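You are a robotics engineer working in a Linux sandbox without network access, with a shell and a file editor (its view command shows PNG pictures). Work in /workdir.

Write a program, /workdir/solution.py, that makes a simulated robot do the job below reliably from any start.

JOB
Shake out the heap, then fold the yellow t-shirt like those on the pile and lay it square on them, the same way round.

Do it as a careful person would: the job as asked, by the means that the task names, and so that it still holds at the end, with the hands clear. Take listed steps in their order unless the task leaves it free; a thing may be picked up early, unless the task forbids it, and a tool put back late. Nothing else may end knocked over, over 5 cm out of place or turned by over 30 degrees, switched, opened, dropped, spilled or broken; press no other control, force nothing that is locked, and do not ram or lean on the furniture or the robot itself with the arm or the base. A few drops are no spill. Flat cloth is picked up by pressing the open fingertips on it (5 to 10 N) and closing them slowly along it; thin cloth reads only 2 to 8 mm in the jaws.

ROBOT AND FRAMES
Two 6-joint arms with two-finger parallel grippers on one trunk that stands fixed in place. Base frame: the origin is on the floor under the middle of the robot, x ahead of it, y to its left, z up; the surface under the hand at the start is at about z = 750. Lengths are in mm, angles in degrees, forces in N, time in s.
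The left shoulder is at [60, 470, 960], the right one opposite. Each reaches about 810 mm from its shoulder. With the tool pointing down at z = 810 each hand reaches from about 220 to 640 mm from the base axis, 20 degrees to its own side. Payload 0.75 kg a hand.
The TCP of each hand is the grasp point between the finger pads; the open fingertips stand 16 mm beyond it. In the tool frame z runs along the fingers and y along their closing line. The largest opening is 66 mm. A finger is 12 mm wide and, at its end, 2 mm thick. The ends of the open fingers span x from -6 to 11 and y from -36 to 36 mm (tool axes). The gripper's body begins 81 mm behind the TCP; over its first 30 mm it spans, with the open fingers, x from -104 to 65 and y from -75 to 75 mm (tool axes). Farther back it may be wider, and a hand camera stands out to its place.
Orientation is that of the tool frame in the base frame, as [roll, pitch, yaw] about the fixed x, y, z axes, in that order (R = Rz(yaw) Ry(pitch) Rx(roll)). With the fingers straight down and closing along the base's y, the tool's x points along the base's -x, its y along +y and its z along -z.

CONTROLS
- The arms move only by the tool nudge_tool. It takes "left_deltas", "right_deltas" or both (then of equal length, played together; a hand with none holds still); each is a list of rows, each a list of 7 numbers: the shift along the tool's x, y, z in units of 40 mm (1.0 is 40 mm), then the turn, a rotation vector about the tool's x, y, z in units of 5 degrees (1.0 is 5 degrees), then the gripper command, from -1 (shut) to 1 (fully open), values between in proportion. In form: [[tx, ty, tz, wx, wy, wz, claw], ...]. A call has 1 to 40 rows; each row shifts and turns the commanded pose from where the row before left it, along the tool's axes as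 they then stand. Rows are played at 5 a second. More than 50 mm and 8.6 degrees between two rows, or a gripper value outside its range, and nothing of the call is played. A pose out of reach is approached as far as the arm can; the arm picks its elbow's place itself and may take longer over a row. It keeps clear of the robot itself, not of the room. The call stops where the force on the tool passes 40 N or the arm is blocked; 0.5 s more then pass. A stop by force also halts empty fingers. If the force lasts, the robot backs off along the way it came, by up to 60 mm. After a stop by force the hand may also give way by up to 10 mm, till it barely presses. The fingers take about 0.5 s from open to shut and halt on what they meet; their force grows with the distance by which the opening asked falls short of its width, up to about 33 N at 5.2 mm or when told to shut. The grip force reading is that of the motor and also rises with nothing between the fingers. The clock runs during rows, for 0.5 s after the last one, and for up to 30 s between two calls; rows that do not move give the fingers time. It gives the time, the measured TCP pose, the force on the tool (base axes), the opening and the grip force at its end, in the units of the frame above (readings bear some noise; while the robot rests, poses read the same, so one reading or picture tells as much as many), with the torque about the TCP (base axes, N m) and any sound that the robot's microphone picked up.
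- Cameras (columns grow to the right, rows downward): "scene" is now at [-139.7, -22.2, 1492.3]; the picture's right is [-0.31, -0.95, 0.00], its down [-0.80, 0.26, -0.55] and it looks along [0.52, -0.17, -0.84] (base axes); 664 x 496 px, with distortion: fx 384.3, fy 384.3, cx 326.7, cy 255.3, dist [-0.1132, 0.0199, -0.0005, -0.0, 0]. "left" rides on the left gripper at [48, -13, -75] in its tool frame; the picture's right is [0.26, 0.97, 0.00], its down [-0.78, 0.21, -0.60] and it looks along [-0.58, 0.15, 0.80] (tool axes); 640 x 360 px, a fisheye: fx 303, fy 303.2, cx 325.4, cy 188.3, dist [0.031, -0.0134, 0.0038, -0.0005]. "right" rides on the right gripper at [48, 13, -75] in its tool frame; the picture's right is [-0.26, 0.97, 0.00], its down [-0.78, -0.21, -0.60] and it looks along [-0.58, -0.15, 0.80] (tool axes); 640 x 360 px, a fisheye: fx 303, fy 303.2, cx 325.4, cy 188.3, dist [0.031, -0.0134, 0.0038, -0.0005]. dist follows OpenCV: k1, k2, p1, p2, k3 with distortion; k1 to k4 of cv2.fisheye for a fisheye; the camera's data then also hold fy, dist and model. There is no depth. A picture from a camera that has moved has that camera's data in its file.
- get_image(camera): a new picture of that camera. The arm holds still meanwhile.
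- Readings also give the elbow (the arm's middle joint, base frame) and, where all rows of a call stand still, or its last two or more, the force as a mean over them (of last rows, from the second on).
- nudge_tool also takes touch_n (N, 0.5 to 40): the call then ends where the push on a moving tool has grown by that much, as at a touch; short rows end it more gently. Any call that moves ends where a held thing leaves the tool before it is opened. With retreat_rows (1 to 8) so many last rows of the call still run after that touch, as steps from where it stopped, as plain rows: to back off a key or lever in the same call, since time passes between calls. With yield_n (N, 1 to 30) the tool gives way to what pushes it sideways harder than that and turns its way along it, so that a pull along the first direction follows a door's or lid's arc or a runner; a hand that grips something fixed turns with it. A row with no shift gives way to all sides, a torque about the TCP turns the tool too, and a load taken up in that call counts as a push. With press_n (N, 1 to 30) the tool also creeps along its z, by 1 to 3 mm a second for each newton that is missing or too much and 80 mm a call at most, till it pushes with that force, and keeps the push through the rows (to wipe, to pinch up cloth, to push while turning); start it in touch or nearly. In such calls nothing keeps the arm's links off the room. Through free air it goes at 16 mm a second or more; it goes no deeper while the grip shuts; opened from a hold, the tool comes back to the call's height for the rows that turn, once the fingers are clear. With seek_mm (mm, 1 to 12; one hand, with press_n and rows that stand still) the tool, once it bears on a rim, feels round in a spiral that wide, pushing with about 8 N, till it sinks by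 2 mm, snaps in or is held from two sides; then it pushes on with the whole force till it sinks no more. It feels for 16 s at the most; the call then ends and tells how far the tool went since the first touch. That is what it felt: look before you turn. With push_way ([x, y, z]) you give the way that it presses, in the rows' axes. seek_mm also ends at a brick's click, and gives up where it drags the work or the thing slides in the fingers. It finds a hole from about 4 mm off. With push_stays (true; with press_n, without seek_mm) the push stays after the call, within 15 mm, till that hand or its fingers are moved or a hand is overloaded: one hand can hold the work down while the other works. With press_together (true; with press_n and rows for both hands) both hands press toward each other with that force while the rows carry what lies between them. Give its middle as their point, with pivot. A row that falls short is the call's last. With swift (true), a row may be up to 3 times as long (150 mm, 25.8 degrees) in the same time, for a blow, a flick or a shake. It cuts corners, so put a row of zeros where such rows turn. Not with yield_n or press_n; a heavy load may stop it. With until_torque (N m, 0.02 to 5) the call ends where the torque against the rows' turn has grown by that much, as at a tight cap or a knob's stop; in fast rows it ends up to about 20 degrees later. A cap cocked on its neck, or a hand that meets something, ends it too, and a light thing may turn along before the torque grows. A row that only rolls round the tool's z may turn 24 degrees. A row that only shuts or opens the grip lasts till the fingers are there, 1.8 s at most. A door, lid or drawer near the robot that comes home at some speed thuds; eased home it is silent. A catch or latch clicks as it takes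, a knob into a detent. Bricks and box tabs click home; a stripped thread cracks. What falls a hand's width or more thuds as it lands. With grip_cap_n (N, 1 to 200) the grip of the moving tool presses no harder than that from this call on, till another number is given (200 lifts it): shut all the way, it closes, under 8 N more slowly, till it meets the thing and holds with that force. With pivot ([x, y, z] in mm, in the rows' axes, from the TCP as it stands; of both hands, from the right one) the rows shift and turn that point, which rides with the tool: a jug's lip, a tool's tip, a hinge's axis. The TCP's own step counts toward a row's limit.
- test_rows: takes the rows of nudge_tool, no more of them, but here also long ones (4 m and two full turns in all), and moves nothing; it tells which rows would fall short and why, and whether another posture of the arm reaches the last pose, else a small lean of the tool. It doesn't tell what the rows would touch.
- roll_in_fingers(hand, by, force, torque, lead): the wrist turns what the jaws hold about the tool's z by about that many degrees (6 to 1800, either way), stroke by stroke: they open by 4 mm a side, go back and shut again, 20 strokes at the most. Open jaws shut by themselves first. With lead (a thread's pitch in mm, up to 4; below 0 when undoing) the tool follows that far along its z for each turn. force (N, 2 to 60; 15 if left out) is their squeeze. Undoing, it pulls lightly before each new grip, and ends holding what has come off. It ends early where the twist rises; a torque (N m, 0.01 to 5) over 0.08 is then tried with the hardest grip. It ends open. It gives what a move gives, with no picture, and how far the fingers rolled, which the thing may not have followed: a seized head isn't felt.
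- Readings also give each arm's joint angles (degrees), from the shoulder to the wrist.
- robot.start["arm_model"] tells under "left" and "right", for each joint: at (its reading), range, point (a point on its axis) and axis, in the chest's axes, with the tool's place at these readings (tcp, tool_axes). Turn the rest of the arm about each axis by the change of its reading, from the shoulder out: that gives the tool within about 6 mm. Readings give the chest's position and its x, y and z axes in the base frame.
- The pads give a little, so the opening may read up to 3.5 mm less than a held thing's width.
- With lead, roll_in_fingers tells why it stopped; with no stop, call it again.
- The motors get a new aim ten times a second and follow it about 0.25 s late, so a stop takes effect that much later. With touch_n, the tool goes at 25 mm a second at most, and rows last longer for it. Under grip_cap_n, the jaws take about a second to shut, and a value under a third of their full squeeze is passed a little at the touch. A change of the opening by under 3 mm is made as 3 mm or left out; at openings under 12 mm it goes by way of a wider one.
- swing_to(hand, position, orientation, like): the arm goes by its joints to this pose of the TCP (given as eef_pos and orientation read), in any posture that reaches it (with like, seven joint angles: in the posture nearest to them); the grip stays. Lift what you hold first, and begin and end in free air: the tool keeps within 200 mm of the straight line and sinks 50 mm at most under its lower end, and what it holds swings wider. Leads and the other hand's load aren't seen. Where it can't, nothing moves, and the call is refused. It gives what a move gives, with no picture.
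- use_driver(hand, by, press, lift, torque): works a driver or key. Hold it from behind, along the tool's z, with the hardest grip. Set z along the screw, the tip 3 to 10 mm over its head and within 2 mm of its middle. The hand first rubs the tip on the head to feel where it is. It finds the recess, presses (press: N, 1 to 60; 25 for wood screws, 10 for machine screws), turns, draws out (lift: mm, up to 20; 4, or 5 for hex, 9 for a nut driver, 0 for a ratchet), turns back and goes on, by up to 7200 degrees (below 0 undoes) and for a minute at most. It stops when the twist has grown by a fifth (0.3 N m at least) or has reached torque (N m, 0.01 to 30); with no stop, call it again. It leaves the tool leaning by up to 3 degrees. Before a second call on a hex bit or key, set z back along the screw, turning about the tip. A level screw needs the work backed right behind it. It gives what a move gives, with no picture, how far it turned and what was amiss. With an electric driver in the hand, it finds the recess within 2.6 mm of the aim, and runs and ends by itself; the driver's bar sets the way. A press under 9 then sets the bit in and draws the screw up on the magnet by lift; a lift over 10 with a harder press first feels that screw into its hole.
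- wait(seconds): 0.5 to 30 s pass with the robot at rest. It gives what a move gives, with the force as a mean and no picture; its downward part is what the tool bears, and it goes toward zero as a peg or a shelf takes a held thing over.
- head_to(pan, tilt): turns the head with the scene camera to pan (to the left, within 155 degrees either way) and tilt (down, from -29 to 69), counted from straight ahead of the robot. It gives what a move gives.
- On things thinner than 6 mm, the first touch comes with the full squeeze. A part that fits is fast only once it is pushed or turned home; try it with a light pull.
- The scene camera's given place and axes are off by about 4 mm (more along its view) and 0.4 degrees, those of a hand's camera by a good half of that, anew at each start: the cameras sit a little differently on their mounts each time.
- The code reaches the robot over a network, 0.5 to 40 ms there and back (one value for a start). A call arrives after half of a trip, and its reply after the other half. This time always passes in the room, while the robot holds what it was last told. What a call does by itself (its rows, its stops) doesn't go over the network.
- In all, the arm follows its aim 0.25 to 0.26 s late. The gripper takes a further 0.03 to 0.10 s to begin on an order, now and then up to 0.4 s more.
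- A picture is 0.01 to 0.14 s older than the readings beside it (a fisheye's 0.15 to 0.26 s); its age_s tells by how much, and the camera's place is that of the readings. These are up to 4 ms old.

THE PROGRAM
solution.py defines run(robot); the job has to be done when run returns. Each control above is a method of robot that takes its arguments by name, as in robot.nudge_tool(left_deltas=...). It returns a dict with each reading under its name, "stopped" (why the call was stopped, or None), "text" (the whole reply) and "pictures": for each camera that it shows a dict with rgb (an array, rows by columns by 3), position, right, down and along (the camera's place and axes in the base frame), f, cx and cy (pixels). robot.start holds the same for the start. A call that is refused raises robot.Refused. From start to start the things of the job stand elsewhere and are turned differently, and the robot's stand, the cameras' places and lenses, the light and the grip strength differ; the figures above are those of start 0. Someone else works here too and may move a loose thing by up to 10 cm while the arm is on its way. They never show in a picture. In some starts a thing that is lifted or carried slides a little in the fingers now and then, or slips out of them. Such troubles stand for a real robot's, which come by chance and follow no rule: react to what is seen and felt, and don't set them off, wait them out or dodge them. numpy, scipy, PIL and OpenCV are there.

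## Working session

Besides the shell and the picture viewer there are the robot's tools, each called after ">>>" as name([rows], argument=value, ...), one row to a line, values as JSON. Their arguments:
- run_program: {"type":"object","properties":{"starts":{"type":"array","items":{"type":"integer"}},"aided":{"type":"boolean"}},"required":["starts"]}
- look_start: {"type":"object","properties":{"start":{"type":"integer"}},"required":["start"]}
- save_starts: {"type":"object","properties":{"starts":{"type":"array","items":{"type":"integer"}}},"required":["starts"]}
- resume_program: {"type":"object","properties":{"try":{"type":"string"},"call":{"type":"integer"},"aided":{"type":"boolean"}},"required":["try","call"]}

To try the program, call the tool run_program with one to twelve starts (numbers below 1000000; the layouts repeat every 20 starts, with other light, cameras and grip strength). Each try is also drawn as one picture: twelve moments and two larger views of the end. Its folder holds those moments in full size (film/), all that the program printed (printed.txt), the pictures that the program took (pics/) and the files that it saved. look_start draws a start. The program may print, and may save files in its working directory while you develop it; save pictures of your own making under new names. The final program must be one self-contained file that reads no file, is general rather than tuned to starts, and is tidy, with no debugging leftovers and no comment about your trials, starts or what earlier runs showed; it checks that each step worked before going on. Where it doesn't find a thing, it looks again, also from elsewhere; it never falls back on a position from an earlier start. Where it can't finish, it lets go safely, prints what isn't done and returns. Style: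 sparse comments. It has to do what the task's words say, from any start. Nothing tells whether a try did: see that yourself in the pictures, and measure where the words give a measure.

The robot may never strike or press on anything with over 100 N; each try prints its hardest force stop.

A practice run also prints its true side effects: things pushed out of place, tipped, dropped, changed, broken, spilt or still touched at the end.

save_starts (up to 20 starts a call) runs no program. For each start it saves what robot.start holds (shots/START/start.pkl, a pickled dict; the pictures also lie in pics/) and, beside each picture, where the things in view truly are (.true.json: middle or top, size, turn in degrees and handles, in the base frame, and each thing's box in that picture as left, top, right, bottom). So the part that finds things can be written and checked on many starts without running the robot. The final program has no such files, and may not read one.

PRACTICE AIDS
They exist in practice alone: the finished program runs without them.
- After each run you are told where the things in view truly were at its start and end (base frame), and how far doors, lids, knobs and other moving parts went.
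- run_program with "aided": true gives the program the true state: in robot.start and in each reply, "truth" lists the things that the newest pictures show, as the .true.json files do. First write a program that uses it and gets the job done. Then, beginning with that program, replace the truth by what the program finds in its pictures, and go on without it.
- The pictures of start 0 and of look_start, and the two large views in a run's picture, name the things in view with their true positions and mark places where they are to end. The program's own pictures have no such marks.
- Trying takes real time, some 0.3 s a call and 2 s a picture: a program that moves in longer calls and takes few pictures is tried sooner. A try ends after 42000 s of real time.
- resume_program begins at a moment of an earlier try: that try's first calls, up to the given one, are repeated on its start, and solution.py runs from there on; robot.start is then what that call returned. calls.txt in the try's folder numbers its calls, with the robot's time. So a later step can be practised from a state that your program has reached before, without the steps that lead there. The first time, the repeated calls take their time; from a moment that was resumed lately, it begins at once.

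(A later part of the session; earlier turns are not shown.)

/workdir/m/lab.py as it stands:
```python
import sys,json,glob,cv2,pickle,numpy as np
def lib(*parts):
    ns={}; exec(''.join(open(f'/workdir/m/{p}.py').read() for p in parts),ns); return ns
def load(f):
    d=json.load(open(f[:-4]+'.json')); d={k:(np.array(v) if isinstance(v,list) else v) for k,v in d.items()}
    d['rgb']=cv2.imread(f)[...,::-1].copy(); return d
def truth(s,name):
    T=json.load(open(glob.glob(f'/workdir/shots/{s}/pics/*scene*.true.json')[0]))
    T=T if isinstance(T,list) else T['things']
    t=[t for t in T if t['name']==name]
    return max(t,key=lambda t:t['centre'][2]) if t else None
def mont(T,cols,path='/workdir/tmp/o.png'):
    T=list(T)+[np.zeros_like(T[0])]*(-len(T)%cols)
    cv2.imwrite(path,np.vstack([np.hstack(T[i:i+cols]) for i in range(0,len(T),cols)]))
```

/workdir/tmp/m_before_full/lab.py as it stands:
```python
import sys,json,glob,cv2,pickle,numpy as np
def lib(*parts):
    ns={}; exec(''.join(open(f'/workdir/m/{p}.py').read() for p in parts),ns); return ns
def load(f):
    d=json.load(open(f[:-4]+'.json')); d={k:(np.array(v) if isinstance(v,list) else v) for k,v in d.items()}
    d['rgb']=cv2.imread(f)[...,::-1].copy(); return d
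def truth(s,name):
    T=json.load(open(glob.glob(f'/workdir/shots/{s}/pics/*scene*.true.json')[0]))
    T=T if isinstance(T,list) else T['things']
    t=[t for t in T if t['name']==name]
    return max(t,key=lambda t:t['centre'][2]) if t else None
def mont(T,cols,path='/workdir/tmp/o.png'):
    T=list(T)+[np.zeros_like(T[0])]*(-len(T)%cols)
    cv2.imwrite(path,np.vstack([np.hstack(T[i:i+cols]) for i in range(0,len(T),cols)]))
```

```bash
cd /workdir; python3 m/res.py 037; for d in runs/037_start*; do echo "== $d"; grep -E "^(Not done|Trying|choice|flat|goal|tuck|size|neat|   RETRY|SHORT)" $d/log.txt | cut -c1-200; done
```

```text
037_start100 neck [103.  -5.] centre [-32.   6.] top 855.0 pile on board [ 1. -2.] 1.0
037_start101 neck [199. 428.] centre [146. 404.] top 810.0 pile on board [ 0. -2.] 0.0
037_start102 neck [118. -18.] centre [-8.  5.] top 844.0 pile on board [ 1. -2.] 1.0
037_start103 neck [146. 483.] centre [219. 483.] top 787.0 pile on board [ 0. -1.] 1.0
037_start105 neck [121.   4.] centre [-11.   2.] top 853.0 pile on board [-0. -1.] 0.0
037_start106 neck [97. -7.] centre [-26.  11.] top 850.0 pile on board [ 1. -2.] 0.0
037_start108 neck [121.  21.] centre [-15.   4.] top 851.0 pile on board [ 1. -2.] 1.0
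037_start112 neck [118. -13.] centre [-17.   5.] top 855.0 pile on board [ 0. -1.] 0.0
037_start114 neck [117.  -7.] centre [-13.   6.] top 857.0 pile on board [-0. -1.] 1.0
037_start115 neck [121.  21.] centre [-3. 11.] top 851.0 pile on board [ 0. -1.] 1.0
037_start116 neck [118.  -1.] centre [-13.   3.] top 843.0 pile on board [0. 0.] 1.0
037_start118 neck [121. -20.] centre [-1.  7.] top 853.0 pile on board [ 0. -1.] 1.0
== runs/037_start100
choice ends ['ends', 'alone']
flat 94.8 304.7 -293.7 [523.5  26.4] -8.0
choice hem ['hem', 'ends', 'alone']
flat 136.6 312.2 -431.7 [650.6   6.3] -1.6
neat 230.9 [[88, 93, 97, 98, 96, 96, 93, 93, 93, 93], [97, 100, 100, 100, 99, 98, 98, 97, 95, 93]]
goal near [ 395.  -421.    -9.5] plan [ 454. -553.   80.] [ 499. -364.  113.] off 92.3
goal back [ 395.  -421.    -9.5] plan [ 410. -141.  292.] [ 496. -314.  260.] off 110.8
size [208. 242.] print 1600
== runs/037_start101
choice ends ['ends', 'alone']
flat 95.1 307.7 -300.5 [543.1  23.8] -5.2
choice hem ['hem', 'ends', 'alone']
choice side ['side', 'ends', 'alone']
   RETRY ['left']
   RETRY ['left']
choice hem ['hem', 'ends', 'alone']
choice ends ['ends', 'alone']
choice third ['third', 'ends', 'alone']
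flat 103.6 311.7 -334.0 [571.5  73.8] -6.4
choice hem ['hem', 'ends', 'alone']
choice side ['side', 'ends', 'alone']
flat 85.2 289.0 -335.8 [413.  -80.4] -89.8
choice hem ['hem', 'ends', 'alone']
Trying again: the cloth slipped from a hand
choice alone ['ends', 'alone']
choice ends ['ends', 'alone']
Trying again: the cloth slipped from a hand
choice ends ['side', 'ends', 'alone']
   RETRY ['right']
   RETRY ['right']
   RETRY ['right']
Trying again: the fingers caught no cloth
choice alone ['side', 'ends', 'alone']
choice ends ['ends', 'alone']
Trying again: the cloth slipped from a hand
Not done: the shirt would not lie flat
Not done: the shirt is not on the pile
== runs/037_start102
goal aside [ 418.  -325.   -31.5] plan [ 571. -325.  148.] [ 533. -282.  158.] off 132.6
goal aside [ 418.  -325.   -31.5] plan [ 392. -440.   66.] [ 473. -310.   91.] off 60.4
goal aside [ 418.  -325.   -31.5] plan [379. -65. 269.] [ 370. -239.  279.] off 142.8
choice ends ['ends', 'alone']
flat 92.5 301.0 -283.1 [525.  39.] 0.4
choice hem ['hem', 'ends', 'alone']
flat 136.7 305.9 -428.5 [647.7  19.5] 1.4
neat 228.6 [[87, 94, 98, 100, 100, 100, 99, 99, 97, 95], [93, 97, 98, 98, 98, 98, 99, 98, 97, 97]]
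goal near [ 418.  -325.   -31.5] plan [ 430. -468.   99.] [ 413. -359.   99.] off 98.6
goal near [ 418.  -325.   -31.5] plan [ 302. -120.  277.] [ 295. -161.  284.] off 138.4
goal back [ 418.  -325.   -31.5] plan [ 448. -116.  284.] [ 503. -259.  259.] off 118.4
goal back [ 418.  -325.   -31.5] plan [ 335. -482.   78.] [ 336. -449.   74.] off 80.1
size [200. 216.] print 1718
== runs/037_start103
choice ends ['ends', 'alone']
flat 98.4 302.5 -298.5 [545.4  14.2] -4.4
choice hem ['hem', 'ends', 'alone']
choice side ['side', 'ends', 'alone']
Trying again: the shirt is not where it was seen
choice side ['side', 'ends', 'alone']
choice hem ['hem', 'ends', 'alone']
choice ends ['ends', 'alone']
choice third ['third', 'ends', 'alone']
flat 54.5 92.9 -325.5 [462.4 310.9] 35.2
choice ends ['ends', 'alone']
choice third ['third', 'ends', 'alone']
choice ends ['ends', 'alone']
choice third ['third', 'ends', 'alone']
flat 104.7 269.1 -401.2 [397.8 323.4] 96.3
choice ends ['ends', 'alone']
choice third ['third', 'ends', 'alone']
flat 105.3 211.0 -378.4 [590.9 144.8] 18.4
choice ends ['ends', 'alone']
   RETRY ['left']
   RETRY ['left']
   RETRY ['left']
Trying again: the fingers caught no cloth
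Not done: the shirt would not lie flat
Not done: the shirt is not on the pile
== runs/037_start105
goal aside [ 443. -306.   -4.] plan [ 372. -181.  266.] [ 350. -247.  277.] off 136.9
choice ends ['ends', 'alone']
flat 94.5 299.2 -292.8 [542.5  32. ] -3.1
choice hem ['hem', 'ends', 'alone']
flat 140.4 312.3 -435.2 [657.7   5.2] 0.1
neat 234.0 [[84, 88, 92, 94, 95, 93, 92, 91, 90, 90], [83, 86, 88, 90, 90, 90, 91, 91, 91, 89]]
goal near [ 443. -306.   -4.] plan [ 521. -465.   99.] [ 521. -354.  114.] off 98.4
goal back [ 443. -306.   -4.] plan [ 442. -131.  294.] [ 493. -197.  281.] off 107.1
size [180. 234.] print 1657
== runs/037_start106
goal aside [ 486. -312.  -27.] plan [ 469. -169.  243.] [ 423. -221.  254.] off 153.4
choice ends ['ends', 'alone']
flat 89.3 305.8 -299.3 [517.8  34.2] -11.3
choice hem ['hem', 'ends', 'alone']
flat 136.7 309.3 -427.3 [634.    5.1] 0.0
tuck left 118.1 -310
neat 225.1 [[112, 114, 114, 110, 107, 105, 103, 100, 99, 96], [81, 84, 86, 90, 91, 95, 97, 97, 97, 97]]
goal near [ 486. -312.  -27.] plan [ 581. -423.  165.] [ 521. -413.  162.] off 159.8
goal near [ 486. -312.  -27.] plan [ 548. -323.  156.] [ 527. -304.  161.] off 139.8
goal near [ 486. -312.  -27.] plan [ 381. -465.   70.] [ 442. -345.   89.] off 69.6
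goal near [ 486. -312.  -27.] plan [ 340. -105.  266.] [ 317. -188.  278.] off 147.1
goal near [ 486. -312.  -27.] plan [ 406. -429.   97.] [ 397. -360.   97.] off 90.3
goal back [ 486. -312.  -27.] plan [ 459. -119.  274.] [ 490. -269.  249.] off 127.3
goal back [ 486. -312.  -27.] plan [ 341. -477.   68.] [ 382. -394.   73.] off 68.8
goal back [ 486. -312.  -27.] plan [ 341. -477.   68.] [ 382. -394.   73.] off 68.8
goal back [ 486. -312.  -27.] plan [ 341. -477.   68.] [ 382. -394.   73.] off 68.8
goal back [ 486. -312.  -27.] plan [ 341. -477.   68.] [ 382. -394.   73.] off 68.8
goal back [ 486. -312.  -27.] plan [ 349. -451.   66.] [ 383. -388.   71.] off 62.7
goal back [ 486. -312.  -27.] plan [ 350. -450.   66.] [ 384. -387.   71.] off 62.6
Not done: the pile is not back in its place
size [199.3 231.7] print 1980
== runs/037_start108
choice ends ['ends', 'alone']
flat 90.6 294.4 -293.2 [535.8  35.9] 4.5
choice hem ['hem', 'ends', 'alone']
flat 136.4 312.4 -429.5 [652.4   5.1] 0.4
neat 245.9 [[96, 103, 103, 99, 99, 100, 99, 99, 98, 98], [88, 89, 90, 90, 93, 94, 95, 97, 97, 98]]
goal near [ 478.  -338.    -3.5] plan [ 405. -210.  266.] [ 379. -305.  283.] off 130.4
goal near [ 478.  -338.    -3.5] plan [ 559. -531.   99.] [ 547. -360.  123.] off 106.0
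goal back [ 478.  -338.    -3.5] plan [ 456. -145.  297.] [ 517. -221.  281.] off 102.4
size [202. 234.] print 1493
== runs/037_start112
goal aside [ 426.  -232.    27.5] plan [ 371. -126.  298.] [ 440. -259.  298.] off 110.5
choice ends ['ends', 'alone']
flat 96.6 301.8 -298.3 [542.   29.8] -3.8
choice hem ['hem', 'ends', 'alone']
flat 141.4 313.2 -431.1 [650.6  11.1] 0.7
SHORT right 9 [651.4 -24.4 742. ]
SHORT right 6 [647.1 -27.6 737.5]
SHORT right 3 [642.3 -31.2 732.4]
neat 238.2 [[99, 96, 92, 87, 87, 87, 87, 85, 85, 85], [88, 88, 87, 87, 86, 86, 88, 89, 89, 85]]
goal near [ 426.  -232.    27.5] plan [ 563. -470.  120.] [ 508. -375.  120.] off 120.0
SHORT left 6 [ 383.9 -244.8  840.3]
SHORT left 9 [ 373.3 -251.4  829.9]
SHORT left 12 [ 349.6 -266.2  838. ]
SHORT left 9 [ 347.9 -267.3  850. ]
SHORT left 18 [ 309.7 -291.1  850. ]
goal back [ 426.  -232.    27.5] plan [ 493. -386.  122.] [ 462. -346.  119.] off 111.1
size [176.9 242.4] print 1944
== runs/037_start114
choice ends ['ends', 'alone']
flat 91.9 313.1 -320.3 [523.4  39.7] -14.9
choice hem ['hem', 'ends', 'alone']
flat 135.8 313.0 -436.2 [639.6   3.2] -2.9
neat 229.6 [[95, 102, 103, 104, 104, 104, 102, 101, 99, 96], [98, 101, 102, 103, 102, 100, 100, 99, 99, 98]]
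goal near [ 372.  -438.     9.5] plan [ 372. -560.  100.] [ 335. -358.   88.] off 115.5
goal back [ 372.  -438.     9.5] plan [ 358. -118.  265.] [ 336. -322.  276.] off 144.8
size [212.8 230.7] print 1483
== runs/037_start115
goal aside [ 485.  -300.    30.5] plan [ 424. -197.  300.] [ 465. -266.  300.] off 96.4
choice ends ['ends', 'alone']
flat 94.4 307.8 -307.7 [529.9  32.2] -11.9
choice hem ['hem', 'ends', 'alone']
flat 138.2 307.2 -433.5 [644.4   6.4] -3.2
neat 231.4 [[103, 104, 104, 103, 103, 102, 100, 99, 96, 94], [84, 88, 91, 93, 93, 94, 94, 95, 95, 94]]
goal near [ 485.  -300.    30.5] plan [ 585. -480.  119.] [ 527. -375.  119.] off 120.1
goal back [ 485.  -300.    30.5] plan [ 385. -171.  296.] [ 397. -214.  300.] off 107.1
size [202. 224.] print 1639
== runs/037_start116
goal aside [ 500. -350.  -14.] plan [ 549. -486.   76.] [ 576. -437.   85.] off 77.9
goal aside [ 500. -350.  -14.] plan [ 426. -193.  266.] [ 405. -260.  278.] off 130.5
choice ends ['ends', 'alone']
flat 96.2 300.3 -297.8 [551.   19.3] -3.6
choice hem ['hem', 'ends', 'alone']
flat 142.2 315.8 -436.3 [654.9  17.3] 2.3
Trying again: the shirt is not where it was seen
SHORT right 3 [636.7 -31.1 727.9]
neat 239.6 [[84, 84, 84, 85, 85, 85, 85, 85, 87, 88], [93, 92, 90, 89, 87, 87, 87, 89, 88, 88]]
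goal near [ 500. -350.  -14.] plan [ 565. -480.  100.] [ 553. -337.  115.] off 101.2
goal near [ 500. -350.  -14.] plan [ 381. -152.  298.] [ 389. -171.  300.] off 106.2
goal near [ 500. -350.  -14.] plan [ 436. -142.  302.] [ 480. -192.  295.] off 99.6
goal near [ 500. -350.  -14.] plan [ 533. -436.  117.] [ 490. -366.  112.] off 112.9
goal near [ 500. -350.  -14.] plan [ 369. -156.  296.] [ 378. -188.  299.] off 109.4
goal near [ 500. -350.  -14.] plan [ 459. -137.  302.] [ 502. -182.  293.] off 98.3
goal near [ 500. -350.  -14.] plan [ 547. -431.  114.] [ 514. -358.  114.] off 109.4
goal back [ 500. -350.  -14.] plan [ 475. -105.  298.] [ 570. -243.  271.] off 102.8
size [198. 240.] print 2005
== runs/037_start118
goal aside [ 504.  -330.   -17.5] plan [ 464. -191.  252.] [ 440. -226.  259.] off 142.1
choice ends ['ends', 'alone']
flat 89.0 304.3 -283.0 [532.3  33.2] 0.3
choice hem ['hem', 'ends', 'alone']
flat 133.6 308.4 -425.0 [650.9  10.4] 3.3
neat 231.2 [[86, 88, 90, 96, 97, 94, 92, 92, 92, 90], [86, 91, 92, 92, 92, 92, 92, 92, 90, 90]]
goal near [ 504.  -330.   -17.5] plan [ 515. -491.   80.] [ 544. -396.   90.] off 82.7
goal near [ 504.  -330.   -17.5] plan [ 429. -155.  269.] [ 406. -292.  292.] off 131.5
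goal near [ 504.  -330.   -17.5] plan [ 592. -487.  113.] [ 547. -361.  120.] off 114.8
SHORT left 3 [ 393.5 -232.9  827.9]
SHORT left 3 [ 327.6 -268.7  850. ]
goal back [ 504.  -330.   -17.5] plan [ 488. -125.  298.] [ 572. -237.  276.] off 100.3
goal back [ 504.  -330.   -17.5] plan [ 420. -488.   94.] [ 401. -435.   85.] off 97.4
size [183. 233.] print 1797
```

View /workdir/tmp/o.png

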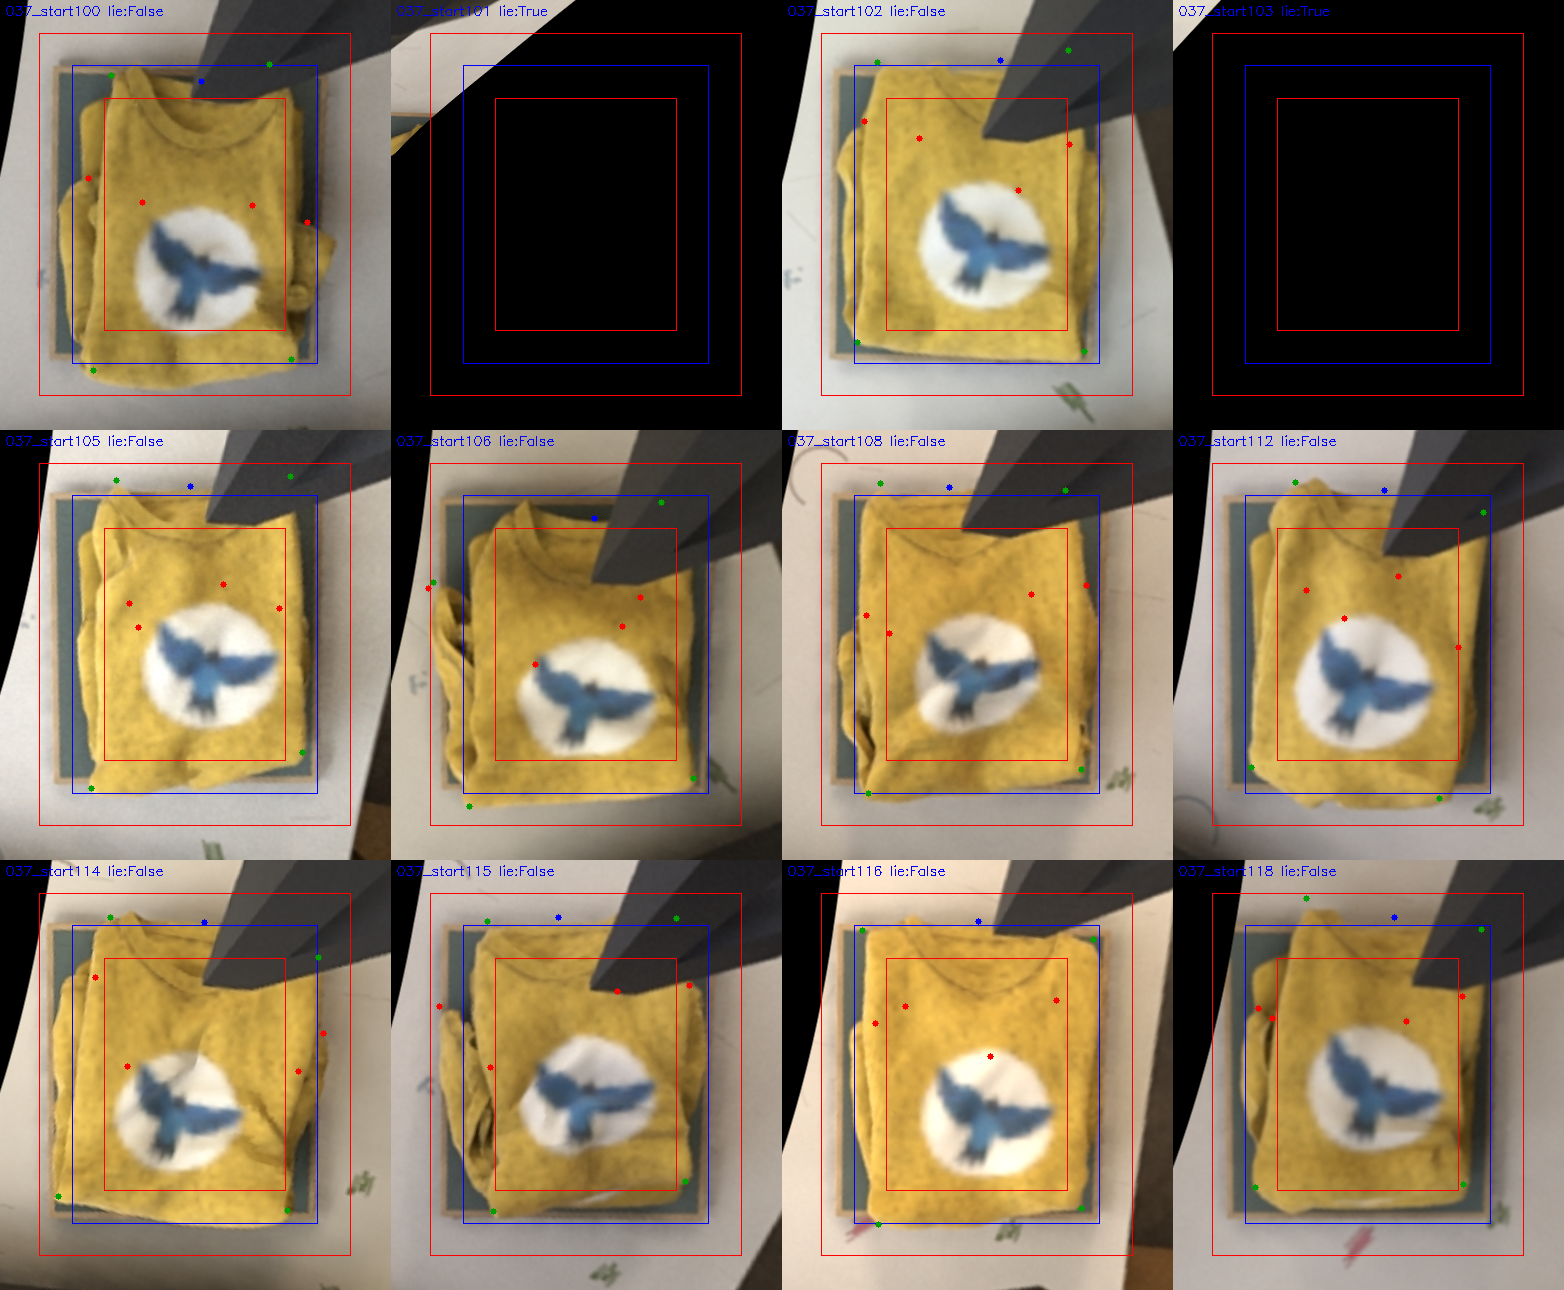

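```bash
cd /workdir; python3 -W ignore m/t5.py 037 | grep -v "^        " | cut -c1-230; python3 m/seq.py 037 100,106,115,102,114,108,105,112,116,118 fold_half:0:758:150 packet_is:0:765:150
```

```text
== 037_start100 board [ 387. -280.   22.] seen err [-5  0] held [198.9  64.2 204.2 -64. ] err [-1.7  1.3  3.6  5.1] | true neck in packet [13  0] corners [[29, -88], [218, -85], [213, 90], [24, 87]]
    neck [137   5] 868.0 corners [[79, -79], [145, -75], [130, 101], [92, 105]] own [[116, 77], [124, -69], [121, -35], [127, 44]]
    neck [146   8] 839.0 corners [[95, -89], [144, -78], [133, 92], [84, 104]] own [[106, 77], [126, -69], [120, -37], [123, 42]]
    neck [145   8] 839.0 corners [[80, -77], [144, -78], [133, 92], [84, 104]] own [[107, 76], [125, -69], [120, -37], [123, 42]]
== 037_start102 board [ 406. -257.   14.] seen err [-6  7] held [205.4  63.9 203.  -63.9] err [ 6.9 -3.1  4.3  7. ] | true neck in packet [ 12 -13] corners [[19, -91], [216, -88], [219, 86], [19, 74]]
    neck [139 -11] 862.0 corners [[76, -74], [143, -78], [143, 97], [110, 101]] own [[124, 70], [121, -59], [116, -31], [133, 42]]
    neck [142  -6] 826.0 corners [[77, -73], [146, -79], [144, 96], [103, 100]] own [[130, 75], [122, -58], [118, -30], [138, 46]]
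    neck [142  -6] 826.0 corners [[77, -73], [146, -79], [144, 96], [103, 100]] own [[131, 75], [123, -58], [118, -30], [138, 46]]
== 037_start105 board [ 410. -273.   25.] seen err [ 8 -4] held [208.8  59.5 210.8 -56.1] err [-1.9 -0.6 -2.5  1.7] | true neck in packet [-3 -4] corners [[1, -80], [211, -85], [203, 89], [6, 84]]
    neck [157  -1] 851.0 corners [[102, -84], [151, -77], [143, 94], [71, 70]] own [[112, 44], [133, -63], [119, -28], [132, 47]]
    neck [165  -2] 828.0 corners [[90, -75], [156, -79], [143, 90], [69, 66]] own [[111, 40], [137, -66], [123, -31], [133, 43]]
    neck [166  -2] 829.0 corners [[106, -87], [157, -79], [143, 90], [71, 66]] own [[111, 40], [138, -66], [123, -31], [134, 43]]
== 037_start106 board [ 397. -241.    4.] seen err [-9 -2] held [201.1  68.1 202.2 -61.8] err [5.6 1.3 7.9 3.5] | true neck in packet [17  2] corners [[213, -87], [224, 83], [31, 108], [21, -74]]
    neck [141  -2] 856.0 corners [[135, -85], [135, 95], [90, 104], [73, -40]] own [[115, 86], [112, -51], [126, -31], [100, 41]]
    neck [145  -1] 847.0 corners [[136, -88], [136, 93], [93, 103], [75, -39]] own [[118, 85], [115, -51], [128, -32], [102, 41]]
    neck [146  -1] 847.0 corners [[136, -88], [136, 92], [93, 103], [93, -61]] own [[118, 85], [116, -51], [129, -32], [102, 41]]
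== 037_start108 board [ 427. -288.   27.] seen err [11 -5] held [211.3  69.  216.2 -66.9] err [-2.1  1.9 -5.3  0.6] | true neck in packet [ 1 -5] corners [[13, -88], [217, -91], [210, 94], [22, 94]]
    neck [154  17] 855.0 corners [[97, -70], [157, -70], [139, 100], [92, 110]] own [[101, 74], [129, -62], [132, -34], [129, 97]]
    neck [153   1] 837.0 corners [[97, -84], [160, -79], [144, 91], [90, 100]] own [[102, 65], [129, -78], [133, -48], [129, 89]]
    neck [153   1] 837.0 corners [[97, -84], [160, -79], [145, 91], [91, 99]] own [[102, 65], [130, -78], [133, -48], [131, 89]]
== 037_start112 board [ 438. -276.   32.] seen err [ 8 -3] held [207.7  55.5 214.1 -55. ] err [ 8.8 -6.3 -2.2  5.7] | true neck in packet [ 1 -7] corners [[14, -94], [211, -87], [200, 84], [13, 82]]
    neck [166 -41] 841.0 corners [[89, -104], [140, -103], [170, 54], [97, 64]] own [[108, 8], [114, -83], [120, -30], [120, 45]]
    neck [170 -38] 828.0 corners [[91, -101], [144, -100], [170, 57], [96, 67]] own [[108, 11], [118, -82], [122, -28], [120, 48]]
    neck [170 -38] 828.0 corners [[91, -101], [145, -100], [170, 57], [96, 67]] own [[108, 11], [117, -83], [122, -28], [120, 48]]
== 037_start114 board [ 376. -239.   -4.] seen err [-9 -1] held [200.7  70.4 204.  -75.3] err [11.5 -0.4  7.9  0.9] | true neck in packet [14  3] corners [[22, -84], [218, -92], [216, 92], [25, 88]]
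    neck [134   4] 842.0 corners [[138, -90], [167, 64], [111, 99], [71, -96]] own [[127, 70], [105, -74], [117, -73], [128, 49]]
    neck [140  -3] 831.0 corners [[137, -91], [167, 62], [113, 93], [77, -103]] own [[129, 64], [111, -80], [120, -77], [129, 45]]
    neck [142  -3] 831.0 corners [[137, -91], [170, 59], [113, 93], [77, -103]] own [[130, 64], [112, -80], [120, -77], [129, 45]]
== 037_start115 board [ 472. -262.   25.] seen err [1 0] held [206.5  62.4 207.4 -63.1] err [ 7.  -2.8  4.4  7.8] | true neck in packet [12  3] corners [[211, -89], [218, 84], [26, 104], [15, -74]]
    neck [169  -6] 847.0 corners [[118, -95], [163, -93], [136, 98], [116, 102]] own [[125, 69], [141, -80], [141, -29], [145, 41]]
    neck [166  -4] 833.0 corners [[120, -89], [163, -87], [136, 97], [110, 102]] own [[120, 71], [143, -73], [143, -26], [142, 43]]
    neck [167  -4] 833.0 corners [[120, -89], [168, -82], [135, 97], [109, 101]] own [[120, 71], [143, -73], [143, -26], [142, 43]]
== 037_start116 board [ 456. -248.   28.] seen err [ 5 -4] held [215.8  61.6 216.1 -57.5] err [-1.9 -2.2 -3.6  3.1] | true neck in packet [ 6 -7] corners [[21, -91], [204, -84], [201, 87], [9, 80]]
    neck [164  -6] 859.0 corners [[120, -85], [160, -91], [174, 72], [83, 57]] own [[122, 32], [130, -68], [134, -15], [152, 69]]
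    neck [160  -9] 833.0 corners [[117, -89], [153, -93], [167, 72], [77, 54]] own [[118, 32], [126, -72], [130, -18], [147, 69]]
    neck [160  -9] 833.0 corners [[117, -89], [154, -93], [168, 71], [77, 54]] own [[118, 32], [126, -72], [130, -18], [147, 69]]
== 037_start118 board [ 471. -269.   29.] seen err [ 3 -1] held [205.6  60.7 207.8 -59.7] err [-0.2 -0.6  2.4  4.3] | true neck in packet [ 4 -3] corners [[14, -87], [211, -86], [205, 86], [13, 82]]
    neck [175 -11] 849.0 corners [[94, -69], [170, -76], [148, 89], [87, 77]] own [[124, 61], [144, -51], [147, -38], [142, 78]]
    neck [169 -16] 831.0 corners [[89, -75], [166, -80], [152, 85], [96, 83]] own [[126, 60], [137, -62], [140, -48], [145, 75]]
    neck [169 -16] 831.0 corners [[89, -75], [167, -81], [152, 85], [96, 84]] own [[126, 60], [137, -62], [140, -49], [145, 75]]
```

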